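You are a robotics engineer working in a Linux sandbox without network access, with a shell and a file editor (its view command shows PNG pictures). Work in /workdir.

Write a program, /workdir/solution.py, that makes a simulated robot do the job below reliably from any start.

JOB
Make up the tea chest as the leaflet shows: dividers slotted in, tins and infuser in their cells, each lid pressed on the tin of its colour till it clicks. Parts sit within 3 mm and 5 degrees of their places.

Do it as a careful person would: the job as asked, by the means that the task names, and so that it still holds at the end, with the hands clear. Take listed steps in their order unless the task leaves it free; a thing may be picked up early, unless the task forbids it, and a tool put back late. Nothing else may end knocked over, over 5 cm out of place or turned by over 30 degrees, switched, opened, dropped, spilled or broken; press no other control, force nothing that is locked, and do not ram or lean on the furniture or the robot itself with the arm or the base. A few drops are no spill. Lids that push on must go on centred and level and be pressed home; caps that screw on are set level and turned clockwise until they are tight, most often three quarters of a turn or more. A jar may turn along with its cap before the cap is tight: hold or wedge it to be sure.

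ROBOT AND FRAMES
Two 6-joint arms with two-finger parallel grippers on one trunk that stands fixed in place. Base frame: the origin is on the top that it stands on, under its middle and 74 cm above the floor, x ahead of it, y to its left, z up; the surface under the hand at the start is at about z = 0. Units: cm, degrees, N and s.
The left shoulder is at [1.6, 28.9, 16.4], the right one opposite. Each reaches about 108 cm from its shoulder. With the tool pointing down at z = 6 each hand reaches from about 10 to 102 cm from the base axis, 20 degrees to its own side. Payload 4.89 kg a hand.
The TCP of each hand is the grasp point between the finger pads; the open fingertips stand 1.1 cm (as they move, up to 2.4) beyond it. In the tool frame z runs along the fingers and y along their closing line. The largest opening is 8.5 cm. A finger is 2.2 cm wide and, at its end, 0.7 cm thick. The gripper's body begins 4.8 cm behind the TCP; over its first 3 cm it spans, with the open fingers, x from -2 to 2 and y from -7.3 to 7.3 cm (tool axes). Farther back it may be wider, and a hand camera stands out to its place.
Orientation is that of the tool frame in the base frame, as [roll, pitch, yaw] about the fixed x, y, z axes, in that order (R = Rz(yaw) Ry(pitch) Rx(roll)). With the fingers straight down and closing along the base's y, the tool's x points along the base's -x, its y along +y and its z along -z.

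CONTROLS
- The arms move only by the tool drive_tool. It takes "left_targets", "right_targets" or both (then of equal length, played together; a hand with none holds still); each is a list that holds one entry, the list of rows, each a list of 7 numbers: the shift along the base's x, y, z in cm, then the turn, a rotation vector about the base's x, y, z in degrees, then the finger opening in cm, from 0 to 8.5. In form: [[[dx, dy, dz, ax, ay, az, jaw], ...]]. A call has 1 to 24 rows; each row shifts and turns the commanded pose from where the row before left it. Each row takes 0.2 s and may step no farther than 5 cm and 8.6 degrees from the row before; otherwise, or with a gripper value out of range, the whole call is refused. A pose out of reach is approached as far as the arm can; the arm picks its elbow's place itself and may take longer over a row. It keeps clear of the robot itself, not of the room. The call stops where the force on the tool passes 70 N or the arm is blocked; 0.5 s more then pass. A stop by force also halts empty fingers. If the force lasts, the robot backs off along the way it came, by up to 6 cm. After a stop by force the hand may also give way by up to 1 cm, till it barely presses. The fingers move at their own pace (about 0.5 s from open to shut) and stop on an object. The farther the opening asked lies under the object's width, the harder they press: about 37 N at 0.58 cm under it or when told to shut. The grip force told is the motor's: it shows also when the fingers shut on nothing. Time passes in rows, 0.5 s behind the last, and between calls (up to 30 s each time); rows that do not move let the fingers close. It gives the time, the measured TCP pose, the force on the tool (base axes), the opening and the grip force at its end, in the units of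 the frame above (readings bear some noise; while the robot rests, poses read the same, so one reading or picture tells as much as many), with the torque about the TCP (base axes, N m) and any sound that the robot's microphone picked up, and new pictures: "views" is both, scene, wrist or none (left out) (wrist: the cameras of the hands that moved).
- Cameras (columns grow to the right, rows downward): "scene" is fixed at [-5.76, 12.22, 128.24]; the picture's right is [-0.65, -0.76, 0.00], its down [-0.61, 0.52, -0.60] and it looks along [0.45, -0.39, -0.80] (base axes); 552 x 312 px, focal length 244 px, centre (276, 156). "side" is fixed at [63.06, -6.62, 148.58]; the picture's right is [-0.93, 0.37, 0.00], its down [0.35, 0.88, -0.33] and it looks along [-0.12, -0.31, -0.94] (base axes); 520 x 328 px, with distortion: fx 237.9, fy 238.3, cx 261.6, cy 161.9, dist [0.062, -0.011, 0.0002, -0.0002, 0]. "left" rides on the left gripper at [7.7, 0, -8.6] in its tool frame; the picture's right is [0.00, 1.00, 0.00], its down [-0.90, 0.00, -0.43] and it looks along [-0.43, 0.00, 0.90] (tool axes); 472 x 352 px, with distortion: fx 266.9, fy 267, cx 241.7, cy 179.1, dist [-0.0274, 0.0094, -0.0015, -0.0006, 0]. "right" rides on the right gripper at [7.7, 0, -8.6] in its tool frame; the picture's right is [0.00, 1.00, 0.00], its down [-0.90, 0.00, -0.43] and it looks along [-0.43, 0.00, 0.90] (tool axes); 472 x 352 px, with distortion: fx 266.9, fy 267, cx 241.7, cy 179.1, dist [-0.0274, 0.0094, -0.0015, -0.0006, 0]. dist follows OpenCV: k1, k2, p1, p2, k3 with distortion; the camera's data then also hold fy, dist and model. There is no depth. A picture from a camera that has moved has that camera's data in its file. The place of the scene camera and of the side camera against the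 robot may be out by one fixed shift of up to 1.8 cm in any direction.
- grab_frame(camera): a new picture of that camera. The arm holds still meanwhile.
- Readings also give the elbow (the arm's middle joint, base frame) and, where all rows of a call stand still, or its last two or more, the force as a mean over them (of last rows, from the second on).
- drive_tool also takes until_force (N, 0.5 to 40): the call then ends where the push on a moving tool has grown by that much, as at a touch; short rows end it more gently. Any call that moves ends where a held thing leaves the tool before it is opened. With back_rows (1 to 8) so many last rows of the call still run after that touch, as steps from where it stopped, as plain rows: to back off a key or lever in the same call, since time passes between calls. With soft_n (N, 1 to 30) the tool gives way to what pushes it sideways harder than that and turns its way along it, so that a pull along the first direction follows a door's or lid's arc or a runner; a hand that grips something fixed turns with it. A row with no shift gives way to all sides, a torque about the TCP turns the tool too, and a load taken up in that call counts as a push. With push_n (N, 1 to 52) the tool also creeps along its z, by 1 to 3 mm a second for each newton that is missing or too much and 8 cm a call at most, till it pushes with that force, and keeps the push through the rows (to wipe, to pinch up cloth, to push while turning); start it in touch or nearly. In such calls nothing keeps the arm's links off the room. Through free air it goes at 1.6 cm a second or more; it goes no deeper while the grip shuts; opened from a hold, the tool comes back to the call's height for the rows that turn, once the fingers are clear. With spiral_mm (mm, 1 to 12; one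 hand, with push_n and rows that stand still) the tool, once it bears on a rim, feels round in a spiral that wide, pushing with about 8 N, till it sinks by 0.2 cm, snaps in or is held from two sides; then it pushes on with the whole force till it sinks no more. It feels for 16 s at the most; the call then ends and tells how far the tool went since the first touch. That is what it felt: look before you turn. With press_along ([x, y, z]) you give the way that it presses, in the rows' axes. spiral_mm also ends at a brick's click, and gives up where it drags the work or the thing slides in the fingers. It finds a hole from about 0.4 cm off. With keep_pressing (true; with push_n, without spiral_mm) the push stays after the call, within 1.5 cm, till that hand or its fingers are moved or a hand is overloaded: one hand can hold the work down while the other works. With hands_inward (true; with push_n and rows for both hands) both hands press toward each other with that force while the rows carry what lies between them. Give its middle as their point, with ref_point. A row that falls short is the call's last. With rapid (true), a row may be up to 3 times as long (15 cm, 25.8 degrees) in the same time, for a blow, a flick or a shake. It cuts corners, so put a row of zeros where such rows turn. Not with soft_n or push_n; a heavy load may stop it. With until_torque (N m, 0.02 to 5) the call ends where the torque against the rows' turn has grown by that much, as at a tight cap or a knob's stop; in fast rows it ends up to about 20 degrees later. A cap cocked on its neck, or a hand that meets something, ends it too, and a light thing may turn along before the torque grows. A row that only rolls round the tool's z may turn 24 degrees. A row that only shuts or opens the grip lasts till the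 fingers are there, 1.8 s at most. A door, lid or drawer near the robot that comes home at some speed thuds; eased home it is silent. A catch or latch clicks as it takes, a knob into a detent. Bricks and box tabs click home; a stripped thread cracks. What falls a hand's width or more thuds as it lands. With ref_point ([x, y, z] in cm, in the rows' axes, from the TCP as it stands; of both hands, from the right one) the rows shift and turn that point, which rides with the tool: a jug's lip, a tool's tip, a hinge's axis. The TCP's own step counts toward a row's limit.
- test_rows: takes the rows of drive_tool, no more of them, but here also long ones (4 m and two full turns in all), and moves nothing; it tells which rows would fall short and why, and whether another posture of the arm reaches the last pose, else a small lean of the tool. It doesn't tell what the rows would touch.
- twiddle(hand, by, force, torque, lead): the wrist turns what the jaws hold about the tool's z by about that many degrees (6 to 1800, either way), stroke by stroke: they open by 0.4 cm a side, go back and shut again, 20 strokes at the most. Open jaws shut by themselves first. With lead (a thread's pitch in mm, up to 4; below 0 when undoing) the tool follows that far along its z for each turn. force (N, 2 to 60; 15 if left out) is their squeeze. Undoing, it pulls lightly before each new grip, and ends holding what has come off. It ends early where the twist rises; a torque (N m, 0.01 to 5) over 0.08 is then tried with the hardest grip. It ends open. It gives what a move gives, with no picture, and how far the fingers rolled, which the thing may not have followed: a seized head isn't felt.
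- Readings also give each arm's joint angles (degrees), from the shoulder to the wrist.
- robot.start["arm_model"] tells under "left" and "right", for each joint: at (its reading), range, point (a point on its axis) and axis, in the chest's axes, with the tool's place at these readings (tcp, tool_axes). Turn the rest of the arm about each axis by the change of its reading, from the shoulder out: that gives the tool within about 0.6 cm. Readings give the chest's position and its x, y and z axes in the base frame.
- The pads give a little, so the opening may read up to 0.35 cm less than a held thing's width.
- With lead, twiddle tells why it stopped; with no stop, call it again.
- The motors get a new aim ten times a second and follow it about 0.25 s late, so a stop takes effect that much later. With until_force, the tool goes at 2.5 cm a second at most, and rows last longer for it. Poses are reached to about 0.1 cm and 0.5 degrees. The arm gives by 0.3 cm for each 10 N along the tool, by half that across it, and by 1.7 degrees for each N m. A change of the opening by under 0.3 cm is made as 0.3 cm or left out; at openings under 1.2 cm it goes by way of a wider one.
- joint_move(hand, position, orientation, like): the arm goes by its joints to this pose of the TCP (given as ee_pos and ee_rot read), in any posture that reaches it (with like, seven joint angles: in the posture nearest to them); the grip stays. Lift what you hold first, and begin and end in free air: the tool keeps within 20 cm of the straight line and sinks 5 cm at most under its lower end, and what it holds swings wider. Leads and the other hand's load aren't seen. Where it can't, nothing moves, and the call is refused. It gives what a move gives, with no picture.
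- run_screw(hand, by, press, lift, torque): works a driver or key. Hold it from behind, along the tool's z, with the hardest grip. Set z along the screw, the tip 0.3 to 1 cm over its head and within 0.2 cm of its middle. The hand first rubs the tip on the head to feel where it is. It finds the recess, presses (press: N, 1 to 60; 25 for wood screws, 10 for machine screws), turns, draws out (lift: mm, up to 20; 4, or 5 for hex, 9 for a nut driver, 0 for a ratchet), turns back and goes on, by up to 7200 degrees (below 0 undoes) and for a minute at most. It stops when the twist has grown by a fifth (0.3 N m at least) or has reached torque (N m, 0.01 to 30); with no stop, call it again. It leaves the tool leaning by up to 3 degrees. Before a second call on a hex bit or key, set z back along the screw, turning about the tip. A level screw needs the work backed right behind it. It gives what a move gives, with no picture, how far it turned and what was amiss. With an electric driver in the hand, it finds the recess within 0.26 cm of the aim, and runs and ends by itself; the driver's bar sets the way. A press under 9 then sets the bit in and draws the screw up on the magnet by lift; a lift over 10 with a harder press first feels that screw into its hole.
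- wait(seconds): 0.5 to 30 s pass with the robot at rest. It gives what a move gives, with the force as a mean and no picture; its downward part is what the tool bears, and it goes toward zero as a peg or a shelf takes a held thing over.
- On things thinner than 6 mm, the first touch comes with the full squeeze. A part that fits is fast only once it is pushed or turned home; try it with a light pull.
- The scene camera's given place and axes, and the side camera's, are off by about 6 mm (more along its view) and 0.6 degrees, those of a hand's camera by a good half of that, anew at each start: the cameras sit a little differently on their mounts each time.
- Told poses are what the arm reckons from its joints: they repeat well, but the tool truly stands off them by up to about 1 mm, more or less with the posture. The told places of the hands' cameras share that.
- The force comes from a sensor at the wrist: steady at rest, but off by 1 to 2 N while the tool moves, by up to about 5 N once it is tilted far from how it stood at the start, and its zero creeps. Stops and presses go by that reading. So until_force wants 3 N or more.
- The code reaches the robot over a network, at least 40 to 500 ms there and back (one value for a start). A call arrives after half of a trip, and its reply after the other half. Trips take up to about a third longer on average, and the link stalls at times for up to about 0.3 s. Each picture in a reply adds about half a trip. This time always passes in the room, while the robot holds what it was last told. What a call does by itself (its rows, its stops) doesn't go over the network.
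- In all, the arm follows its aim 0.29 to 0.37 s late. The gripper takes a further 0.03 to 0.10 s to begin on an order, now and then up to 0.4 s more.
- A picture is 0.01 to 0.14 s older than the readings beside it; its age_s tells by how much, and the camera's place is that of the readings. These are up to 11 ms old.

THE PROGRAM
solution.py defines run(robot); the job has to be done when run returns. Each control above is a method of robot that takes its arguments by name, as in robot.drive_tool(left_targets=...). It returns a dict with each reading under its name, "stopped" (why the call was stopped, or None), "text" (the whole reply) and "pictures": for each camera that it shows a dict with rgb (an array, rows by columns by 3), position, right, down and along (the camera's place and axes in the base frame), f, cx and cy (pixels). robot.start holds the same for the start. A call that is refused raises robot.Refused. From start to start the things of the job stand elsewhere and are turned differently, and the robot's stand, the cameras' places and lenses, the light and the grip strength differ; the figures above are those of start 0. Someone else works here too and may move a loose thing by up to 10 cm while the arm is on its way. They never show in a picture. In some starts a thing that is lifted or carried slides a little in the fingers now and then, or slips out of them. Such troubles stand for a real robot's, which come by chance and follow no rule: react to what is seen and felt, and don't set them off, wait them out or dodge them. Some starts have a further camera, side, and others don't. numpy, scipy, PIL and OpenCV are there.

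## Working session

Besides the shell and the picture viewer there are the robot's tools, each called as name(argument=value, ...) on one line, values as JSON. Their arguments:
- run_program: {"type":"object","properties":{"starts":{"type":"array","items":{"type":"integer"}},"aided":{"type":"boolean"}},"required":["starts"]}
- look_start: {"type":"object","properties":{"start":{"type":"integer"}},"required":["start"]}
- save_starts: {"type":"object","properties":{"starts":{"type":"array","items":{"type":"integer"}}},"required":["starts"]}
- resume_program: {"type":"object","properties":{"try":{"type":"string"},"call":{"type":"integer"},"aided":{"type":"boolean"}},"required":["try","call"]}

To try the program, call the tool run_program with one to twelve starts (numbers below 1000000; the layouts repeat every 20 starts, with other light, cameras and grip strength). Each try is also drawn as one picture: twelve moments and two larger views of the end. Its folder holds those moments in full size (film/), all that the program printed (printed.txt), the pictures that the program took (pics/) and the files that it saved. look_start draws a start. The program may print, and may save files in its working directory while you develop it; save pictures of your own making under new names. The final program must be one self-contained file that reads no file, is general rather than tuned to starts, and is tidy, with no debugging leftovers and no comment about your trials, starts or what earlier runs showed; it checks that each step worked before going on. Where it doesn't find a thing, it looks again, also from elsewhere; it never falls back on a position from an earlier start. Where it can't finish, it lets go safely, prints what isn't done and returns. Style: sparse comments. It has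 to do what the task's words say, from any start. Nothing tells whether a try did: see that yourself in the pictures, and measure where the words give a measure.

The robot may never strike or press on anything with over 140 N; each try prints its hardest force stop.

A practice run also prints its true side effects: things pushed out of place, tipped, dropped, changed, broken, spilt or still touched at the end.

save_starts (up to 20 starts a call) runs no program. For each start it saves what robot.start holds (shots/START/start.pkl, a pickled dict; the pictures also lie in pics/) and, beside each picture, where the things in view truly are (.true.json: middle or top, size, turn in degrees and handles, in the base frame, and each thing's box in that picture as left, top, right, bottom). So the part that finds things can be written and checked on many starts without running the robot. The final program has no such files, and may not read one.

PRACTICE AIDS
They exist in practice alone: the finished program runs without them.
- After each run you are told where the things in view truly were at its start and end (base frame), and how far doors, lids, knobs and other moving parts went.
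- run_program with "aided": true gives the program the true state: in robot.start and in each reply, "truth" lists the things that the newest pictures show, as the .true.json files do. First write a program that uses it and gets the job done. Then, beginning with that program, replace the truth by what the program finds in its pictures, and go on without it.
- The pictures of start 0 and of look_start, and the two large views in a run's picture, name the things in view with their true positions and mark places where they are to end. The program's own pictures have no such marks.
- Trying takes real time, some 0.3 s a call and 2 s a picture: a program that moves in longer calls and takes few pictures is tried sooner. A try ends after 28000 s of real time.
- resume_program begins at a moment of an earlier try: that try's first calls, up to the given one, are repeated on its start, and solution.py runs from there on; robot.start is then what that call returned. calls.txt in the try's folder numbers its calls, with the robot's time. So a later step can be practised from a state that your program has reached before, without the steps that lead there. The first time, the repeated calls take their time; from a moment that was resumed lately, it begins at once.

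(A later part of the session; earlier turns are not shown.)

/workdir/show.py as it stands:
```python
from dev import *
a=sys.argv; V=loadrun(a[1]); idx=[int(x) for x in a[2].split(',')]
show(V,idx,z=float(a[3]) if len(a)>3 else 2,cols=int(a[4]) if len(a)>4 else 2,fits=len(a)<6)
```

```bash
cd /workdir; R=$(ls -d runs/037*); cat $R/printed.txt; grep -v " fit \| test \|^RECOG" $R/log.txt | grep "^[A-Z]\|truth-b\|stopped\|HEARD\|settled" | cut -c1-200
```

```text
long divider: the fingers met something
long divider: the fingers met something
long divider: it did not go in
long divider: it did not go in
long divider: it did not go in
 "solution.py", line 1201, in persist
    raise Trouble(f'{name}: given up')
<run_path>.Trouble: long divider: given up

PICK long divider
  view 1 ('truth-belief', array([ 0.04,  0.05, -0.  ]), 'tilt', 0, [0.8, 4.8])
RECOVER long divider
FIND long divider
PICK long divider
  #48 t275 r 11 [-0.02 -0.02 -5.05] {'until_force': 6} -> [53.92 -0.49  6.34 95.1  19.1  -0.1 ] w 1.93 g 0.1 F [0.6, -0.4, 0.1] M [0.06, 0.09, -0.03] stopped in row 11 (right hand): the force on the t
PRINT long divider: the fingers met something
RECOVER long divider
FIND long divider
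FIND long divider
PICK long divider
  #87 t396 r 11 [ 0.   -0.04 -5.02] {'until_force': 6} -> [54.44 -1.79  6.46 95.6  19.1  -0.2 ] w 1.88 g 0.1 F [0.2, 0.4, 0.6] M [-0.01, 0.05, -0.03] stopped in row 10 (right hand): the force on the t
PRINT long divider: the fingers met something
RECOVER long divider
FIND long divider
FIND long divider
PICK long divider
  view 33 ('truth-belief', array([-0.09,  0.05,  1.14]), 'tilt', 93, [0.0, 2.7])
HAND_OVER long divider
LEVEL long divider
  view 34 ('truth-belief', array([-0.03, -0.01,  0.26]), 'tilt', 0, [9.4, 13.5])
  #149 t567 l 19 [-0.02  0.   -4.53] {'until_force': 20} -> [ 31.69 -10.87   8.96  21.4   19.1    0.  ] w 0.47 g 30.4 F [1.6, 0.1, 2.9] M [-0.05, 0.03, 0.02] stopped in row 16 (left hand): the force o
  view 35 ('truth-belief', array([0.01, 0.05, 0.08]), 'tilt', 1, [5.7, 9.9])
PUT long divider
  view 36 ('truth-belief', array([-0.  , -0.06,  0.04]), 'tilt', 0, [6.3, 10.3])
    settled in 3 miss [[-0.008, 0.026, -0.027], [-0.007, 0.023, 0.005]] [0.05 0.13 0.01]
  #160 t584 l 8 [ 0.   0.  -0.9] {'until_force': 4} -> [29.21 -4.71  8.93 21.2  18.9  -0.1 ] w 0.47 g 29.8 F [2.0, 0.5, 2.0] M [-0.08, 0.15, 0.04] stopped in row 6 (left hand): the force on the tool c
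    settled in 2 miss [[0.01, 0.009, -0.011], [0.007, 0.016, -0.011]] [-0.09 -0.03 -0.02]
  #163 t590 l 8 [ 0.   0.  -0.9] {'until_force': 4} -> [29.13 -4.76  8.98 21.3  19.1   0.1 ] w 0.47 g 30.4 F [1.4, 0.8, 2.2] M [-0.13, 0.11, 0.05] stopped in row 6 (left hand): the force on the tool c
    settled in 5 miss [[0.006, 0.007, -0.051], [0.015, -0.015, -0.051]] [-0.09 -0.03  0.08]
  #169 t601 l 8 [ 0.   0.  -0.9] {'until_force': 4} -> [29.26 -4.69  8.96 21.2  19.    0.1 ] w 0.47 g 30.3 F [1.4, 1.2, 2.9] M [-0.14, 0.06, 0.08] stopped in row 6 (left hand): the force on the tool c
    settled in 5 miss [[-0.001, -0.008, 0.019], [-0.012, 0.02, 0.019]] [-0.18 -0.07 -0.09]
  #175 t613 l 8 [ 0.   0.  -0.9] {'until_force': 4} -> [29.27 -4.77  8.95 21.4  19.    0.2 ] w 0.47 g 30.6 F [1.3, 1.0, 2.2] M [-0.12, 0.07, 0.07] stopped in row 6 (left hand): the force on the tool c
    settled in 4 miss [[-0.021, 0.014, 0.022], [-0.016, 0.001, -0.043]] [ 0.34 -0.08  0.04]
  #180 t622 l 8 [ 0.   0.  -0.9] {'until_force': 4} -> [29.22 -4.63  8.9  21.2  18.9  -0.3 ] w 0.47 g 30.9 F [1.8, 0.8, 2.2] M [-0.14, 0.12, 0.05] stopped in row 6 (left hand): the force on the tool c
PRINT long divider: it did not go in
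RECOVER long divider
LEVEL long divider
  view 37 ('truth-belief', array([ 0.03, -0.01,  0.01]), 'tilt', 0, [9.2, 13.3])
  #187 t634 l 19 [ 0.04  0.03 -4.51] {'until_force': 20} -> [ 31.6  -10.67   8.98  21.2   19.5   -0.1 ] w 0.47 g 30.2 F [1.9, 0.4, 3.1] M [-0.15, 0.22, 0.07] stopped in row 16 (left hand): the force o
  view 38 ('truth-belief', array([ 0.06, -0.03,  0.11]), 'tilt', 0, [5.7, 9.8])
PUT long divider
  view 39 ('truth-belief', array([0.16, 0.04, 0.07]), 'tilt', 0, [6.3, 10.3])
    settled in 4 miss [[-0.011, -0.001, 0.009], [-0.006, -0.013, 0.009]] [-0.26 -0.1   0.04]
  #200 t654 l 8 [ 0.   0.  -0.9] {'until_force': 4} -> [29.3  -4.68  8.93 21.3  19.4   0.2 ] w 0.47 g 30.5 F [0.9, 0.1, 2.7] M [-0.03, 0.03, 0.03] stopped in row 6 (left hand): the force on the tool c
    settled in 3 miss [[0.002, 0.011, 0.041], [-0.005, 0.028, -0.023]] [ 0.34 -0.08 -0.06]
  #204 t662 l 8 [ 0.   0.  -0.9] {'until_force': 4} -> [29.23 -4.7   8.94 21.2  19.4  -0.4 ] w 0.47 g 30.3 F [1.6, 1.1, 2.5] M [-0.16, 0.09, 0.05] stopped in row 6 (left hand): the force on the tool c
    settled in 5 miss [[0.004, 0.016, 0.021], [0.001, 0.023, -0.043]] [-0.02 -0.22 -0.02]
  #210 t674 l 8 [ 0.   0.  -0.9] {'until_force': 4} -> [29.37 -4.63  8.86 21.3  19.6  -0.  ] w 0.47 g 30.4 F [1.2, 0.9, 2.3] M [-0.14, 0.08, 0.06] stopped in row 8 (left hand): the force on the tool c
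    settled in 2 miss [[0.001, -0.003, -0.027], [0.002, -0.006, 0.005]] [0.05 0.13 0.01]
  #213 t679 l 8 [ 0.   0.  -0.9] {'until_force': 4} -> [29.33 -4.68  8.79 21.2  19.3  -0.2 ] w 0.47 g 30.0 F [0.9, 0.4, 2.6] M [-0.05, 0.05, 0.05] stopped in row 7 (left hand): the force on the tool c
    settled in 1 miss [[0.018, -0.013, -0.031], [0.007, 0.014, -0.031]] [-0.18 -0.07 -0.09]
  #215 t683 l 8 [ 0.   0.  -0.9] {'until_force': 4} -> [29.3  -4.68  8.89 21.4  19.9   0.  ] w 0.47 g 30.6 F [1.7, 0.9, 2.1] M [-0.13, 0.11, 0.07] stopped in row 7 (left hand): the force on the tool c
PRINT long divider: it did not go in
RECOVER long divider
LEVEL long divider
  view 40 ('truth-belief', array([ 0.1 , -0.01,  0.12]), 'tilt', 1, [9.2, 13.5])
  #222 t696 l 19 [ 0.05  0.01 -4.51] {'until_force': 20} -> [ 31.68 -10.64   8.95  21.2   19.8   -0.3 ] w 0.47 g 30.3 F [1.2, 0.4, 2.7] M [-0.14, 0.11, 0.06] stopped in row 16 (left hand): the force o
  view 41 ('truth-belief', array([0.09, 0.01, 0.12]), 'tilt', 0, [5.7, 9.8])
PUT long divider
  view 42 ('truth-belief', array([0.78, 0.27, 0.12]), 'tilt', 0, [6.3, 10.4])
    settled in 6 miss [[-0.005, -0.03, -0.016], [-0.014, -0.007, 0.016]] [ 0.05  0.13 -0.07]
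  #237 t719 l 8 [ 0.   0.  -0.9] {'until_force': 4} -> [29.87 -4.4   8.91 21.2  19.7  -0.4 ] w 0.47 g 29.9 F [1.2, 0.6, 2.2] M [-0.08, 0.11, 0.04] stopped in row 5 (left hand): the force on the tool c
    settled in 2 miss [[0.001, -0.018, 0.019], [-0.011, 0.014, 0.019]] [-0.09 -0.03 -0.11]
  #240 t725 l 8 [ 0.   0.  -0.9] {'until_force': 4} -> [29.97 -4.53  8.88 21.3  19.6  -0.2 ] w 0.47 g 30.5 F [0.1, 0.3, 3.3] M [-0.05, -0.06, 0.07] stopped in row 7 (left hand): the force on the tool 
    settled in 6 miss [[0.011, -0.039, 0.053], [0.01, -0.037, -0.044]] [ 0.02 -0.31 -0.01]
  #247 t739 l 8 [ 0.   0.  -0.9] {'until_force': 4} -> [29.86 -4.33  8.88 21.3  19.6  -0.2 ] w 0.47 g 29.9 F [1.4, 0.6, 1.9] M [-0.11, 0.13, 0.05] stopped in row 7 (left hand): the force on the tool c
    settled in 4 miss [[-0.012, 0.011, 0.014], [-0.005, -0.007, -0.019]] [0.3  0.01 0.06]
  #252 t748 l 8 [ 0.   0.  -0.9] {'until_force': 4} -> [29.98 -4.36  8.83 21.1  19.5  -0.5 ] w 0.47 g 29.8 F [0.6, 0.5, 1.8] M [-0.08, 0.05, 0.05] stopped in row 7 (left hand): the force on the tool c
    settled in 2 miss [[-0.013, 0.017, 0.037], [0.001, -0.021, -0.091]] [ 0.23 -0.34  0.13]
  #255 t754 l 8 [ 0.   0.  -0.9] {'until_force': 4} -> [29.81 -4.47  8.93 21.   20.2  -0.4 ] w 0.47 g 30.5 F [0.8, 1.0, 2.5] M [-0.14, 0.05, 0.05] stopped in row 6 (left hand): the force on the tool c
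PRINT long divider: it did not go in
Traceback (most recent call last):
CPU 208.319986168
```

```bash
cd /workdir; R=runs/037_start50; grep -n "TILTED\|^PICK\|^FIND\|^RECOGNISE long" $R/log.txt | cut -c1-200 | head -30; awk '/^RECOGNISE long/{p=1;print;next} /^[A-Z]|^  #/{p=0} p' $R/log.txt | awk '{ if ($0 ~ /^RECOG/ || $(NF-2) > 0.45) print}' | cut -c1-170 | head -90
```

```text
1:PICK long divider
25:    TILTED {'name': 'long divider', 'centre': [47.2, -11.5, 8.4], 'size': [18.4, 0.5, 4.0], 'yaw': -110.0, 'tilt': 28, 'foot_top_z': [6.4, 10.3]}
27:    TILTED {'name': 'long divider', 'centre': [47.2, -11.6, 5.3], 'size': [18.4, 0.5, 4.0], 'yaw': -110.0, 'tilt': 28, 'foot_top_z': [3.3, 7.2]}
29:    TILTED {'name': 'long divider', 'centre': [47.2, -11.6, 2.9], 'size': [18.4, 0.5, 4.0], 'yaw': -113.0, 'tilt': 30, 'foot_top_z': [0.0, 5.9]}
31:    TILTED {'name': 'long divider', 'centre': [46.2, -11.4, 1.4], 'size': [18.4, 0.5, 4.0], 'yaw': -114.0, 'tilt': 93, 'foot_top_z': [0.0, 2.7]}
176:RECOGNISE long divider   
283:FIND long divider
292:RECOGNISE long divider   
320:PICK long divider
474:RECOGNISE long divider   
502:FIND long divider
511:RECOGNISE long divider   
617:FIND long divider
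626:RECOGNISE long divider   
654:PICK long divider
802:RECOGNISE long divider   
830:FIND long divider
839:RECOGNISE long divider   
946:FIND long divider
955:RECOGNISE long divider   
983:PICK long divider
1007:    TILTED {'name': 'long divider', 'centre': [46.2, -11.4, 3.0], 'size': [18.4, 0.5, 4.0], 'yaw': -114.0, 'tilt': 93, 'foot_top_z': [1.6, 4.3]}
1010:    TILTED {'name': 'long divider', 'centre': [46.1, -11.4, 30.0], 'size': [18.4, 0.5, 4.0], 'yaw': -114.0, 'tilt': 93, 'foot_top_z': [28.7, 31.4]}
1013:    TILTED {'name': 'long divider', 'centre': [46.2, -11.4, 30.0], 'size': [18.4, 0.5, 4.0], 'yaw': -114.0, 'tilt': 93, 'foot_top_z': [28.7, 31.4]}
1015:    TILTED {'name': 'long divider', 'centre': [35.8, 0.2, 31.5], 'size': [18.4, 0.5, 4.0], 'yaw': -135.0, 'tilt': 37, 'foot_top_z': [29.1, 33.8]}
1020:    TILTED {'name': 'long divider', 'centre': [35.2, 0.9, 30.8], 'size': [18.4, 0.5, 4.0], 'yaw': -141.0, 'tilt': 36, 'foot_top_z': [29.0, 32.6]}
1022:    TILTED {'name': 'long divider', 'centre': [35.2, 1.0, 30.7], 'size': [18.4, 0.5, 4.0], 'yaw': -140.0, 'tilt': 35, 'foot_top_z': [28.9, 32.5]}
1029:    TILTED {'name': 'long divider', 'centre': [30.9, -3.6, 17.2], 'size': [18.4, 0.5, 4.0], 'yaw': -18.0, 'tilt': 8, 'foot_top_z': [15.1, 19.4]}
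RECOGNISE long divider   
    fit Divider [2, 3, 4, 5, 6, 7]  [ 43.68 -29.77   0.8   88.11   0.     0.  ] d [ 0.01  0.06 -0.    0.    0.   -1.27] share 0.61 seen 376
    fit Divider [2, 3, 4, 5, 6, 7]  [ 43.75 -27.5    0.8   87.9    0.     0.  ] d [-0.04  0.08 -0.    0.    0.    0.09] share 0.56 seen 422
    fit Divider [2, 3, 4, 5, 6, 7]  [ 43.52 -32.12   0.8   89.94   0.     0.  ] d [-0.03 -0.17  0.    0.    0.    2.12] share 0.58 seen 394
    fit Divider [2, 3, 4, 5, 6, 7]  [ 43.94 -29.72  -0.    88.59   0.     0.  ] d [ 0.02  0.11 -0.    0.    0.   -0.79] share 0.67 seen 380
    fit Divider [2, 3, 4, 5, 6, 7]  [ 43.98 -27.57   0.    88.43   0.     0.  ] d [ 0.06  0.14  0.    0.    0.   -0.95] share 0.62 seen 414
    fit Divider [2, 3, 4, 5, 6, 7]  [ 43.8  -32.21  -0.    89.82   0.     0.  ] d [-0.12 -0.26 -0.    0.    0.    0.43] share 0.56 seen 391
    fit Divider [2, 3, 4, 5, 6, 7]  [ 43.3  -29.67   2.    87.42   0.     0.  ] d [ 0.    0.16 -0.    0.    0.   -0.39] share 0.53 seen 371
    fit Divider [2, 3, 4, 5, 6, 7]  [ 43.36 -27.82   2.    87.2    0.     0.  ] d [-0.06  0.01  0.    0.    0.   -0.61] share 0.50 seen 408
    fit Divider [2, 3, 4, 5, 6, 7]  [50.96 -1.63  2.   95.14  0.    0.  ] d [ 0.16 -0.05 -0.    0.    0.    1.06] share 0.57 seen 474
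    fit Flat [2, 3, 4, 5, 6, 7]  [ 46.45 -11.54   0.    67.82   0.     0.  ] d [ 0.12 -0.13  0.    0.    0.    0.22] share 0.61 seen 566
    fit Flat [2, 3, 4, 5, 6, 7]  [  46.45  -11.54    0.   -112.18    0.      0.  ] d [ 0.12 -0.13  0.    0.    0.    0.22] share 0.61 seen 566
    fit Flat [2, 3, 4, 5, 6, 7]  [ 46.73 -29.74   0.    90.14   0.     0.  ] d [ 0.02  0.05  0.    0.    0.   -0.49] share 0.70 seen 445
    fit Flat [2, 3, 4, 5, 6, 7]  [ 46.73 -29.74   0.   -89.86   0.     0.  ] d [ 0.02  0.05  0.    0.    0.   -0.49] share 0.70 seen 445
    fit Flat [2, 3, 4, 5, 6, 7]  [ 46.74 -31.75   0.    90.08   0.     0.  ] d [0.03 0.16 0.   0.   0.   0.98] share 0.72 seen 420
    fit Flat [2, 3, 4, 5, 6, 7]  [ 46.74 -31.75   0.   -89.92   0.     0.  ] d [0.03 0.16 0.   0.   0.   0.98] share 0.72 seen 420
    fit Flat [2, 3, 4, 5, 6, 7]  [ 46.1  -29.91   2.    89.52   0.     0.  ] d [ 0.01  0.01 -0.    0.    0.    0.41] share 0.63 seen 422
    fit Flat [2, 3, 4, 5, 6, 7]  [ 46.1  -29.91   2.   -90.48   0.     0.  ] d [ 0.01  0.01 -0.    0.    0.    0.41] share 0.63 seen 422
    fit Flat [2, 3, 4, 5, 6, 7]  [ 45.35 -11.67   2.    68.39   0.     0.  ] d [-0.11 -0.   -0.    0.    0.   -0.74] share 0.54 seen 559
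    fit Flat [2, 3, 4, 5, 6, 7]  [  45.35  -11.67    2.   -111.61    0.      0.  ] d [-0.11 -0.   -0.    0.    0.   -0.74] share 0.54 seen 559
    fit Flat [2, 3, 4, 5, 6, 7]  [ 42.12 -28.89   2.    89.26   0.     0.  ] d [ 0.16  0.14 -0.    0.    0.    0.16] share 0.50 seen 512
    fit Flat [2, 3, 4, 5, 6, 7]  [ 42.12 -28.89   2.   -90.74   0.     0.  ] d [ 0.16  0.14 -0.    0.    0.    0.16] share 0.50 seen 512
    fit Flat [2, 3, 4, 5, 6, 7]  [ 41.17 -28.14   4.8   89.42   0.     0.  ] d [-0.04 -0.1  -0.    0.    0.    0.32] share 0.56 seen 490
    fit Flat [2, 3, 4, 5, 6, 7]  [ 41.17 -28.14   4.8  -90.58   0.     0.  ] d [-0.04 -0.1  -0.    0.    0.    0.32] share 0.56 seen 490
RECOGNISE long divider   
    fit Divider [8, 9]  [53.63 -0.45  0.8  95.12  0.    0.  ] d [0.   0.26 0.   0.   0.   1.04] share 0.65 seen 297
    fit Divider [8, 9]  [53.38  2.36  0.8  95.15  0.    0.  ] d [-0.   -0.06  0.    0.    0.    1.06] share 0.63 seen 297
    fit Divider [8, 9]  [53.85 -1.96  0.   95.18  0.    0.  ] d [-0.15  0.12  0.    0.    0.   -0.47] share 0.48 seen 295
    fit Divider [8, 9]  [53.3   4.46  0.   95.61  0.    0.  ] d [-0.08  0.17  0.    0.    0.   -0.05] share 0.49 seen 296
    fit Divider [8, 9]  [53.53  0.09  2.   95.25  0.    0.  ] d [ 0.02  0.05 -0.    0.    0.    1.16] share 0.73 seen 300
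    fit Divider [8, 9]  [53.71 -1.82  2.   95.25  0.    0.  ] d [-0.05  0.26 -0.    0.    0.   -0.4 ] share 0.66 seen 300
    fit Divider [8, 9]  [53.08  5.03  2.   95.36  0.    0.  ] d [-0.05  0.11 -0.    0.    0.   -0.3 ] share 0.69 seen 302
    fit Flat [8, 9]  [ 46.23 -11.41   0.01  66.44   0.     0.  ] d [ 0.06 -0.12  0.01  0.    0.    0.38] share 0.60 seen 356
    fit Flat [8, 9]  [  46.23  -11.41    0.01 -113.56    0.      0.  ] d [ 0.06 -0.12  0.01  0.    0.    0.38] share 0.60 seen 356
    fit Flat [8, 9]  [47.09 -9.43  0.01 66.47  0.    0.  ] d [ 0.05 -0.14  0.01  0.    0.    0.41] share 0.51 seen 356
    fit Flat [8, 9]  [  47.09   -9.43    0.01 -113.53    0.      0.  ] d [ 0.05 -0.14  0.01  0.    0.    0.41] share 0.51 seen 356
    fit Flat [8, 9]  [ 45.66 -12.7    0.01  66.41   0.     0.  ] d [0.37 0.47 0.01 0.   0.   0.35] share 0.54 seen 356
    fit Flat [8, 9]  [  45.66  -12.7     0.01 -113.59    0.      0.  ] d [0.37 0.47 0.01 0.   0.   0.35] share 0.54 seen 356
    fit Flat [8, 9]  [ 46.37 -11.41   1.99  65.25   0.     0.  ] d [ 0.08  0.   -0.01  0.    0.   -0.81] share 0.65 seen 356
    fit Flat [8, 9]  [  46.37  -11.41    1.99 -114.75    0.      0.  ] d [ 0.08  0.   -0.01  0.    0.   -0.81] share 0.65 seen 356
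    fit Flat [8, 9]  [ 45.24 -13.59   2.    66.43   0.     0.  ] d [-0.18 -0.3  -0.    0.    0.    0.38] share 0.51 seen 356
    fit Flat [8, 9]  [  45.24  -13.59    2.   -113.57    0.      0.  ] d [-0.18 -0.3  -0.    0.    0.    0.38] share 0.51 seen 356
    fit Flat [8, 9]  [55.98 -1.84  4.8  95.06  0.    0.  ] d [-0.06  0.07  0.    0.    0.   -0.19] share 0.54 seen 332
    fit Flat [8, 9]  [ 55.98  -1.84   4.8  -84.94   0.     0.  ] d [-0.06  0.07  0.    0.    0.   -0.19] share 0.54 seen 332
    fit Flat [8, 9]  [55.45  3.98  4.8  95.31  0.    0.  ] d [-0.09  0.15  0.    0.    0.    0.07] share 0.52 seen 356
    fit Flat [8, 9]  [ 55.45   3.98   4.8  -84.69   0.     0.  ] d [-0.09  0.15  0.    0.    0.    0.07] share 0.52 seen 356
    fit Flat [8, 9]  [55.78  0.4   4.8  95.17  0.    0.  ] d [-0.14  0.31  0.    0.    0.   -0.08] share 0.56 seen 333
    fit Flat [8, 9]  [ 55.78   0.4    4.8  -84.83   0.     0.  ] d [-0.14  0.31  0.    0.    0.   -0.08] share 0.56 seen 333
RECOGNISE long divider   
    fit Divider [11, 12, 13, 14, 15, 16]  [ 43.67 -29.72   0.8   88.18   0.     0.  ] d [-0.    0.11  0.    0.    0.   -1.2 ] share 0.63 seen 373
    fit Divider [11, 12, 13, 14, 15, 16]  [ 43.73 -27.36   0.8   88.07   0.     0.  ] d [-0.07  0.22 -0.    0.    0.    0.26] share 0.58 seen 420
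    fit Divider [11, 12, 13, 14, 15, 16]  [ 46.76 -30.46   0.8   88.01   0.     0.  ] d [-0.04 -0.01 -0.    0.    0.    0.2 ] share 0.56 seen 251
    fit Divider [11, 12, 13, 14, 15, 16]  [ 43.93 -29.7   -0.    88.67   0.     0.  ] d [ 0.01  0.12 -0.    0.    0.   -0.71] share 0.70 seen 372
    fit Divider [11, 12, 13, 14, 15, 16]  [ 43.97 -27.68  -0.    88.55   0.     0.  ] d [-0.08  0.15 -0.    0.    0.    0.73] share 0.64 seen 409
    fit Divider [11, 12, 13, 14, 15, 16]  [ 46.84 -28.31   0.    90.56   0.     0.  ] d [-0.2   0.27  0.    0.    0.    1.17] share 0.59 seen 291
    fit Divider [11, 12, 13, 14, 15, 16]  [ 43.27 -29.77   2.    87.55   0.     0.  ] d [-0.15 -0.06 -0.    0.    0.   -0.27] share 0.53 seen 374
    fit Divider [11, 12, 13, 14, 15, 16]  [ 43.36 -27.03   2.    87.38   0.     0.  ] d [-0.06  0.55  0.    0.    0.   -0.43] share 0.50 seen 418
    fit Divider [11, 12, 13, 14, 15, 16]  [ 46.3  -30.5    2.    87.49   0.     0.  ] d [ 0.01  0.33 -0.    0.    0.   -0.32] share 0.52 seen 244
    fit Flat [11, 12, 13, 14, 15, 16]  [ 46.72 -31.8    0.    90.1    0.     0.  ] d [ 0.01 -0.13  0.    0.    0.    1.  ] share 0.78 seen 408
    fit Flat [11, 12, 13, 14, 15, 16]  [ 46.72 -31.8    0.   -89.9    0.     0.  ] d [ 0.01 -0.13  0.    0.    0.    1.  ] share 0.78 seen 408
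    fit Flat [11, 12, 13, 14, 15, 16]  [ 46.72 -29.69   0.    90.14   0.     0.  ] d [ 0.01 -0.15  0.    0.    0.   -0.5 ] share 0.74 seen 438
    fit Flat [11, 12, 13, 14, 15, 16]  [ 46.72 -29.69   0.   -89.86   0.     0.  ] d [ 0.01 -0.15  0.    0.    0.   -0.5 ] share 0.74 seen 438
    fit Flat [11, 12, 13, 14, 15, 16]  [ 46.34 -11.52   0.    66.86   0.     0.  ] d [ 0.   -0.11  0.    0.    0.   -0.73] share 0.61 seen 578
    fit Flat [11, 12, 13, 14, 15, 16]  [  46.34  -11.52    0.   -113.14    0.      0.  ] d [ 0.   -0.11  0.    0.    0.   -0.73] share 0.61 seen 578
    fit Flat [11, 12, 13, 14, 15, 16]  [ 46.09 -29.95   2.    89.56   0.     0.  ] d [ 0.13 -0.03 -0.    0.    0.    0.45] share 0.66 seen 402
    fit Flat [11, 12, 13, 14, 15, 16]  [ 46.09 -29.95   2.   -90.44   0.     0.  ] d [ 0.13 -0.03 -0.    0.    0.    0.45] share 0.66 seen 402
    fit Flat [11, 12, 13, 14, 15, 16]  [ 46.07 -32.32   2.    89.55   0.     0.  ] d [ 0.11 -0.03 -0.    0.    0.    0.45] share 0.64 seen 383
    fit Flat [11, 12, 13, 14, 15, 16]  [ 46.07 -32.32   2.   -90.45   0.     0.  ] d [ 0.11 -0.03 -0.    0.    0.    0.45] share 0.64 seen 383
    fit Flat [11, 12, 13, 14, 15, 16]  [ 46.09 -28.08   2.    89.65   0.     0.  ] d [ 0.01 -0.16 -0.    0.    0.    0.55] share 0.64 seen 434
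    fit Flat [11, 12, 13, 14, 15, 16]  [ 46.09 -28.08   2.   -90.35   0.     0.  ] d [ 0.01 -0.16 -0.    0.    0.    0.55] share 0.64 seen 434
    fit Flat [11, 12, 13, 14, 15, 16]  [ 41.21 -29.28   4.8   89.29   0.     0.  ] d [-0.01 -0.12 -0.    0.    0.    0.18] share 0.56 seen 491
    fit Flat [11, 12, 13, 14, 15, 16]  [ 41.21 -29.28   4.8  -90.71   0.     0.  ] d [-0.01 -0.12 -0.    0.    0.    0.18] share 0.56 seen 491
    fit Flat [11, 12, 13, 14, 15, 16]  [ 41.28 -27.27   4.8   88.49   0.     0.  ] d [-0.05 -0.11 -0.    0.    0.   -0.62] share 0.53 seen 501
    fit Flat [11, 12, 13, 14, 15, 16]  [ 41.28 -27.27   4.8  -91.51   0.     0.  ] d [-0.05 -0.11 -0.    0.    0.   -0.62] share 0.53 seen 501
RECOGNISE long divider   
    fit Divider [17, 18]  [54.38 -1.8   0.8  95.53  0.    0.  ] d [-0.1   0.04  0.    0.    0.   -1.69] share 0.65 seen 298
    fit Divider [17, 18]  [ 67.05 -12.34   0.8  174.08   0.     0.  ] d [-0.05 -0.25 -0.    0.    0.    0.02] share 0.50 seen 194
    fit Divider [17, 18]  [ 48.45 -11.96  -0.    64.99   0.     0.  ] d [-0.16  0.25 -0.    0.    0.    0.7 ] share 0.46 seen 299
    fit Divider [17, 18]  [54.38 -1.86  0.   95.57  0.    0.  ] d [-0.22  0.1   0.    0.    0.   -0.09] share 0.60 seen 296
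    fit Divider [17, 18]  [ 67.44 -12.47  -0.   174.1    0.     0.  ] d [ 0.09 -0.26 -0.    0.    0.    0.05] share 0.46 seen 186
    fit Divider [17, 18]  [54.23  0.2   2.   95.66  0.    0.  ] d [-0.    0.29 -0.    0.    0.    0.  ] share 0.68 seen 300
    fit Divider [17, 18]  [53.97  2.73  2.   95.66  0.    0.  ] d [-0.01  0.07 -0.    0.    0.    0.  ] share 0.67 seen 300
    fit Divider [17, 18]  [53.73  5.23  2.   95.65  0.    0.  ] d [-0.    0.06 -0.    0.    0.   -0.01] share 0.65 seen 300
    fit Flat [17, 18]  [ 46.14 -11.38   0.01  65.97   0.     0.  ] d [ 0.12  0.05  0.01  0.    0.   -0.09] share 0.64 seen 356
    fit Flat [17, 18]  [  46.14  -11.38    0.01 -114.03    0.      0.  ] d [ 0.12  0.05  0.01  0.    0.   -0.09] share 0.64 seen 356
    fit Flat [17, 18]  [46.91 -9.58  0.01 65.66  0.    0.  ] d [ 0.02 -0.03  0.01  0.    0.   -0.4 ] share 0.56 seen 356
    fit Flat [17, 18]  [  46.91   -9.58    0.01 -114.34    0.      0.  ] d [ 0.02 -0.03  0.01  0.    0.   -0.4 ] share 0.56 seen 356
    fit Flat [17, 18]  [ 45.48 -12.82   0.01  65.95   0.     0.  ] d [ 0.34  0.48  0.01  0.    0.   -0.11] share 0.57 seen 356
    fit Flat [17, 18]  [  45.48  -12.82    0.01 -114.05    0.      0.  ] d [ 0.34  0.48  0.01  0.    0.   -0.11] share 0.57 seen 356
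    fit Flat [17, 18]  [ 46.22 -11.38   1.99  66.03   0.     0.  ] d [-0.05  0.04 -0.01  0.    0.   -0.03] share 0.62 seen 356
```

View /workdir/runs/037_start50/film.png

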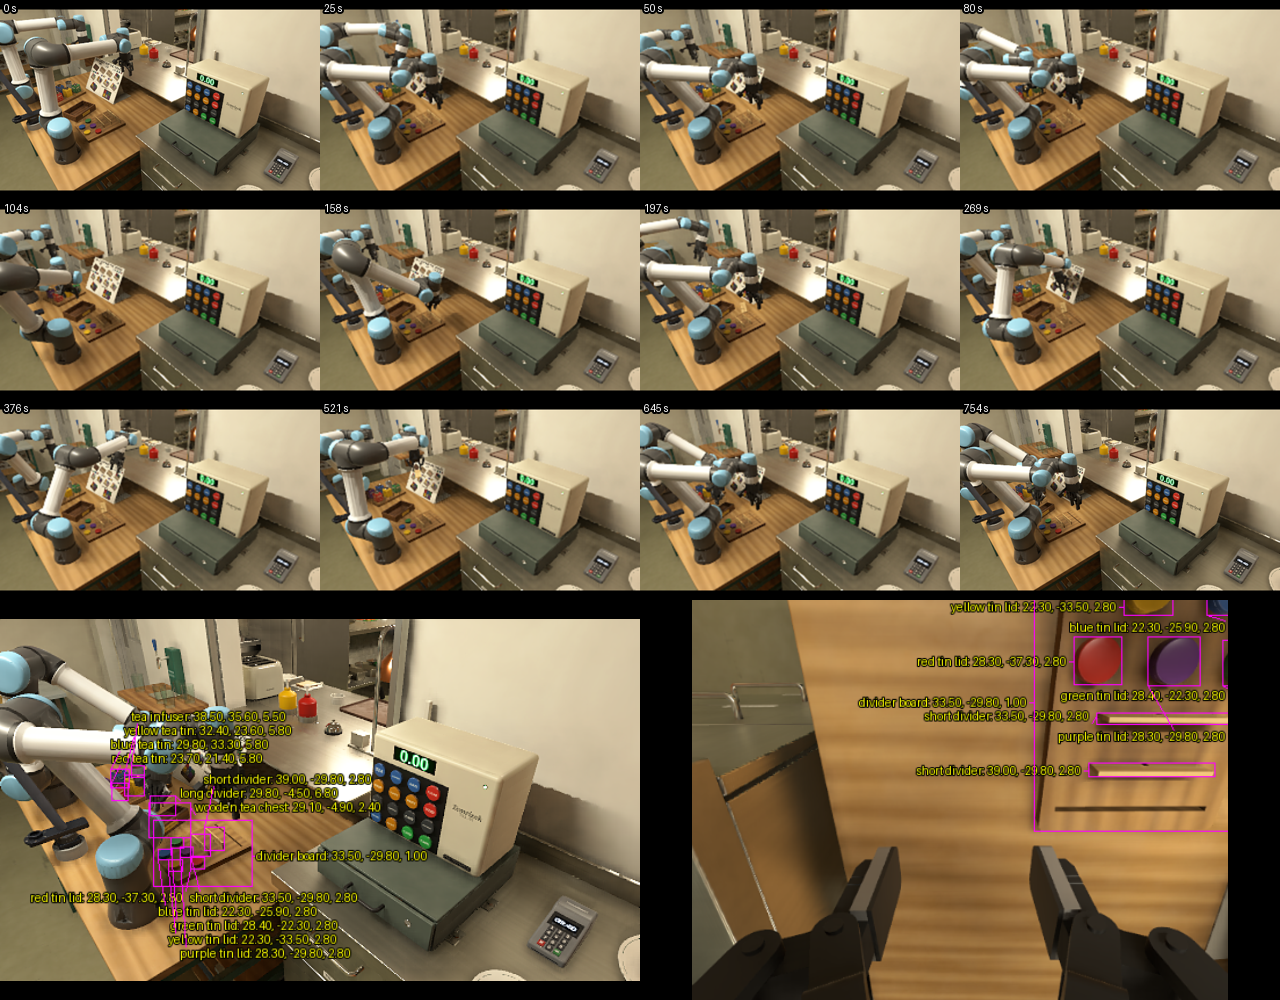

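```bash
cd /workdir; R=runs/037_start50; python show.py 037_start50 8,9,35,36,41,42 1.4 3; grep -A14 "^  view \(35\|36\|38\|39\|41\|42\) " $R/log.txt | grep "view\| fit " | cut -c1-150 | awk '!s[$0]++' | head -70
```

```text
  view 35 ('truth-belief', array([0.01, 0.05, 0.08]), 'tilt', 1, [5.7, 9.9])
    fit Divider [35]  [  31.65  -10.79    5.72 -158.37    0.5    -0.28] d [-0.06  0.04 -0.    0.   -0.    0.  ] share 0.82 seen 56
    fit Divider [35]  [  31.65  -10.79    5.72 -158.37    0.5    -0.28] d [-0.05  0.04  0.    0.   -0.    0.  ] share 0.82 seen 56
    fit Divider [35]  [  32.28  -10.55    5.72 -158.37    0.5    -0.28] d [ 0.02  0.07  0.    0.   -0.    0.  ] share 0.82 seen 54
    fit Divider [35]  [  32.13  -10.61    5.72 -158.37    0.5    -0.28] d [ 0.01  0.07  0.    0.   -0.    0.  ] share 0.82 seen 54
    fit Divider [35]  [  31.97  -10.67    5.72 -158.37    0.5    -0.28] d [-0.01  0.06  0.    0.   -0.    0.  ] share 0.80 seen 54
    fit Divider [35]  [  31.86  -10.71    5.72 -158.37    0.5    -0.28] d [ 0.01  0.07  0.    0.   -0.    0.  ] share 0.80 seen 54
    fit Divider [35]  [  31.54  -10.84    5.71 -158.37    0.5    -0.28] d [-0.02  0.06  0.    0.   -0.    0.  ] share 0.82 seen 56
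    fit Divider [35]  [  31.37  -10.9     5.71 -158.37    0.5    -0.28] d [-0.05  0.05  0.    0.   -0.    0.  ] share 0.84 seen 58
    fit Divider [35]  [  31.37  -10.9     5.71 -158.37    0.5    -0.28] d [ 0.08  0.1   0.    0.   -0.    0.  ] share 0.84 seen 58
    fit Divider [35]  [  31.13  -11.      5.71 -158.37    0.5    -0.28] d [-0.02  0.06  0.    0.   -0.    0.  ] share 0.83 seen 60
    fit Divider [35]  [  31.65  -10.79    5.72 -158.37    0.5    -0.28] d [-0.  0.  0. -0.  0.  0.] share 0.82 seen 56
    fit Divider [35]  [  31.52  -10.84    5.71 -158.37    0.5    -0.28] d [-0.13 -0.05 -0.   -0.    0.    0.  ] share 0.82 seen 56
  view 36 ('truth-belief', array([-0.  , -0.06,  0.04]), 'tilt', 0, [6.3, 10.3])
    fit Chest [36]  [29.33 -5.04 -0.07 21.73  0.    0.  ] d [ 0.   -0.08 -0.    0.    0.    0.06] share 0.50 seen 264
    fit Chest [36]  [29.18 -4.67 -0.07 21.48  0.    0.  ] d [-0.15  0.29 -0.    0.    0.   -0.2 ] share 0.55 seen 264
    fit Chest [36]  [29.5  -4.97 -0.06 21.7   0.    0.  ] d [-0.08 -0.02 -0.    0.    0.    0.03] share 0.44 seen 261
    fit Chest [36]  [29.36 -4.6  -0.06 21.41  0.    0.  ] d [-0.09  0.14  0.    0.    0.   -0.26] share 0.49 seen 261
    fit Chest [36]  [29.18 -4.67 -0.07 21.48  0.    0.  ] d [-0.03  0.07 -0.    0.    0.   -0.2 ] share 0.55 seen 264
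    fit Chest [36]  [29.33 -5.04 -0.07 21.73  0.    0.  ] d [ 0.25 -0.08 -0.    0.    0.    0.05] share 0.50 seen 264
    fit Chest [36]  [29.33 -5.04 -0.07 21.73  0.    0.  ] d [ 0.13  0.13 -0.    0.    0.    0.05] share 0.50 seen 264
    fit Chest [36]  [29.33 -5.04 -0.07 21.73  0.    0.  ] d [-0.12  0.13 -0.    0.    0.    0.05] share 0.50 seen 264
    fit Divider [36]  [  29.32   -4.93    6.26 -158.37    0.      0.  ] d [ 0.01  0.01 -0.   -0.   -0.    0.  ] share 0.81 seen 56
    fit Divider [36]  [  29.17   -4.99    6.26 -158.37    0.      0.  ] d [-0.14 -0.05 -0.   -0.   -0.    0.  ] share 0.82 seen 56
  view 38 ('truth-belief', array([ 0.06, -0.03,  0.11]), 'tilt', 0, [5.7, 9.8])
    fit Divider [38]  [  31.39  -10.58    5.69 -158.57    0.1    -0.09] d [-0.06 -0.01 -0.    0.   -0.    0.  ] share 0.82 seen 56
    fit Divider [38]  [  31.95  -10.36    5.69 -158.57    0.1    -0.09] d [-0.05 -0.01 -0.    0.   -0.    0.  ] share 0.80 seen 54
    fit Divider [38]  [  31.85  -10.4     5.69 -158.57    0.1    -0.09] d [-0.02  0.   -0.    0.   -0.    0.  ] share 0.80 seen 54
    fit Divider [38]  [  31.76  -10.44    5.69 -158.57    0.1    -0.09] d [ 0.03  0.02  0.    0.   -0.    0.  ] share 0.80 seen 54
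    fit Divider [38]  [  31.55  -10.51    5.69 -158.57    0.1    -0.09] d [-0.03 -0.   -0.    0.   -0.    0.  ] share 0.80 seen 54
    fit Divider [38]  [  31.39  -10.58    5.69 -158.57    0.1    -0.09] d [ 0.08  0.04  0.    0.   -0.    0.  ] share 0.82 seen 56
    fit Divider [38]  [  31.16  -10.67    5.68 -158.57    0.1    -0.09] d [-0.01  0.01  0.    0.   -0.    0.  ] share 0.82 seen 58
    fit Divider [38]  [  31.04  -10.71    5.68 -158.57    0.1    -0.09] d [ 0.02  0.02  0.    0.   -0.    0.  ] share 0.84 seen 60
    fit Divider [38]  [  30.85  -10.79    5.68 -158.57    0.1    -0.09] d [-0.04 -0.   -0.    0.   -0.    0.  ] share 0.83 seen 60
    fit Divider [38]  [  31.39  -10.58    5.69 -158.57    0.1    -0.09] d [-0.  0.  0.  0. -0. -0.] share 0.82 seen 56
    fit Divider [38]  [  31.39  -10.58    5.69 -158.57    0.1    -0.09] d [-0.  0. -0.  0. -0. -0.] share 0.82 seen 56
  view 39 ('truth-belief', array([0.16, 0.04, 0.07]), 'tilt', 0, [6.3, 10.3])
    fit Chest [39]  [29.18 -4.67 -0.07 21.5   0.    0.  ] d [-0.06  0.02 -0.    0.    0.   -0.04] share 0.55 seen 265
    fit Chest [39]  [29.37 -4.6  -0.06 21.37  0.    0.  ] d [-0.11  0.09  0.    0.    0.   -0.17] share 0.49 seen 262
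    fit Chest [39]  [29.37 -4.6  -0.06 21.37  0.    0.  ] d [ 0.01 -0.13 -0.    0.    0.   -0.18] share 0.49 seen 262
    fit Chest [39]  [29.18 -4.67 -0.07 21.5   0.    0.  ] d [ 0.07 -0.2  -0.    0.    0.   -0.04] share 0.55 seen 265
    fit Chest [39]  [29.18 -4.66 -0.07 21.51  0.    0.  ] d [ 0.19  0.02 -0.    0.    0.   -0.03] share 0.55 seen 265
    fit Chest [39]  [29.18 -4.67 -0.07 21.5   0.    0.  ] d [ 0.07  0.24 -0.    0.    0.   -0.04] share 0.55 seen 265
    fit Chest [39]  [29.33 -5.04 -0.07 21.72  0.    0.  ] d [-0.03 -0.14 -0.    0.    0.    0.18] share 0.52 seen 264
    fit Divider [39]  [  29.23   -4.64    6.23 -158.57    0.1    -0.09] d [-0.01 -0.   -0.    0.   -0.   -0.  ] share 0.82 seen 56
    fit Divider [39]  [  29.22   -4.64    6.23 -158.57    0.1    -0.09] d [-0.01 -0.01 -0.    0.   -0.   -0.  ] share 0.82 seen 56
  view 41 ('truth-belief', array([0.09, 0.01, 0.12]), 'tilt', 0, [5.7, 9.8])
    fit Divider [41]  [  31.49  -10.59    5.68 -158.47    0.4    -0.28] d [-0.02  0.   -0.   -0.   -0.    0.  ] share 0.81 seen 56
    fit Divider [41]  [  31.37  -10.64    5.67 -158.47    0.4    -0.28] d [-0.15 -0.05 -0.   -0.   -0.    0.  ] share 0.83 seen 58
    fit Divider [41]  [  32.02  -10.39    5.68 -158.47    0.4    -0.28] d [-0.05 -0.01 -0.   -0.   -0.    0.  ] share 0.80 seen 54
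    fit Divider [41]  [  31.95  -10.41    5.68 -158.47    0.4    -0.28] d [ 0.02  0.02  0.   -0.   -0.    0.  ] share 0.80 seen 54
    fit Divider [41]  [  31.81  -10.47    5.68 -158.47    0.4    -0.28] d [ 0.01  0.02  0.   -0.   -0.    0.  ] share 0.80 seen 54
    fit Divider [41]  [  31.66  -10.53    5.68 -158.47    0.4    -0.28] d [ 0.    0.01  0.   -0.   -0.    0.  ] share 0.81 seen 56
    fit Divider [41]  [  31.37  -10.64    5.67 -158.47    0.4    -0.28] d [-0.01  0.01  0.   -0.   -0.    0.  ] share 0.83 seen 58
    fit Divider [41]  [  31.19  -10.71    5.67 -158.47    0.4    -0.28] d [-0.05 -0.01 -0.   -0.   -0.    0.  ] share 0.82 seen 58
    fit Divider [41]  [  31.05  -10.77    5.67 -158.47    0.4    -0.28] d [-0.05 -0.01 -0.   -0.   -0.    0.  ] share 0.86 seen 60
    fit Divider [41]  [  30.9   -10.83    5.67 -158.47    0.4    -0.28] d [-0.06 -0.01 -0.   -0.   -0.    0.  ] share 0.95 seen 62
    fit Divider [41]  [  30.89  -10.83    5.67 -158.47    0.4    -0.28] d [-0.  0. -0. -0.  0. -0.] share 0.95 seen 62
  view 42 ('truth-belief', array([0.78, 0.27, 0.12]), 'tilt', 0, [6.3, 10.4])
    fit Chest [42]  [29.13 -4.68 -0.06 21.49  0.    0.  ] d [-0.08  0.01 -0.    0.    0.   -0.06] share 0.52 seen 274
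    fit Chest [42]  [29.13 -4.68 -0.06 21.5   0.    0.  ] d [-0.08  0.01 -0.    0.    0.   -0.06] share 0.53 seen 274
    fit Chest [42]  [29.48 -4.55 -0.07 21.42  0.    0.  ] d [ 0.01  0.14 -0.    0.    0.   -0.14] share 0.49 seen 269
    fit Chest [42]  [29.48 -4.55 -0.07 21.42  0.    0.  ] d [ 0.13 -0.08 -0.    0.    0.   -0.14] share 0.49 seen 269
    fit Chest [42]  [29.14 -4.68 -0.06 21.51  0.    0.  ] d [ 0.05 -0.21 -0.    0.    0.   -0.05] share 0.53 seen 274
    fit Chest [42]  [29.14 -4.68 -0.06 21.49  0.    0.  ] d [ 0.17  0.01 -0.    0.    0.   -0.07] share 0.53 seen 274
    fit Chest [42]  [29.13 -4.68 -0.06 21.5   0.    0.  ] d [ 0.04  0.22 -0.    0.    0.   -0.06] share 0.53 seen 274
    fit Chest [42]  [29.3  -5.04 -0.06 21.82  0.    0.  ] d [-0.05 -0.13 -0.    0.    0.    0.26] share 0.50 seen 274
    fit Divider [42]  [  29.23   -4.66    6.28 -158.47    0.4    -0.28] d [ 0.  0.  0. -0.  0. -0.] share 0.95 seen 62
```

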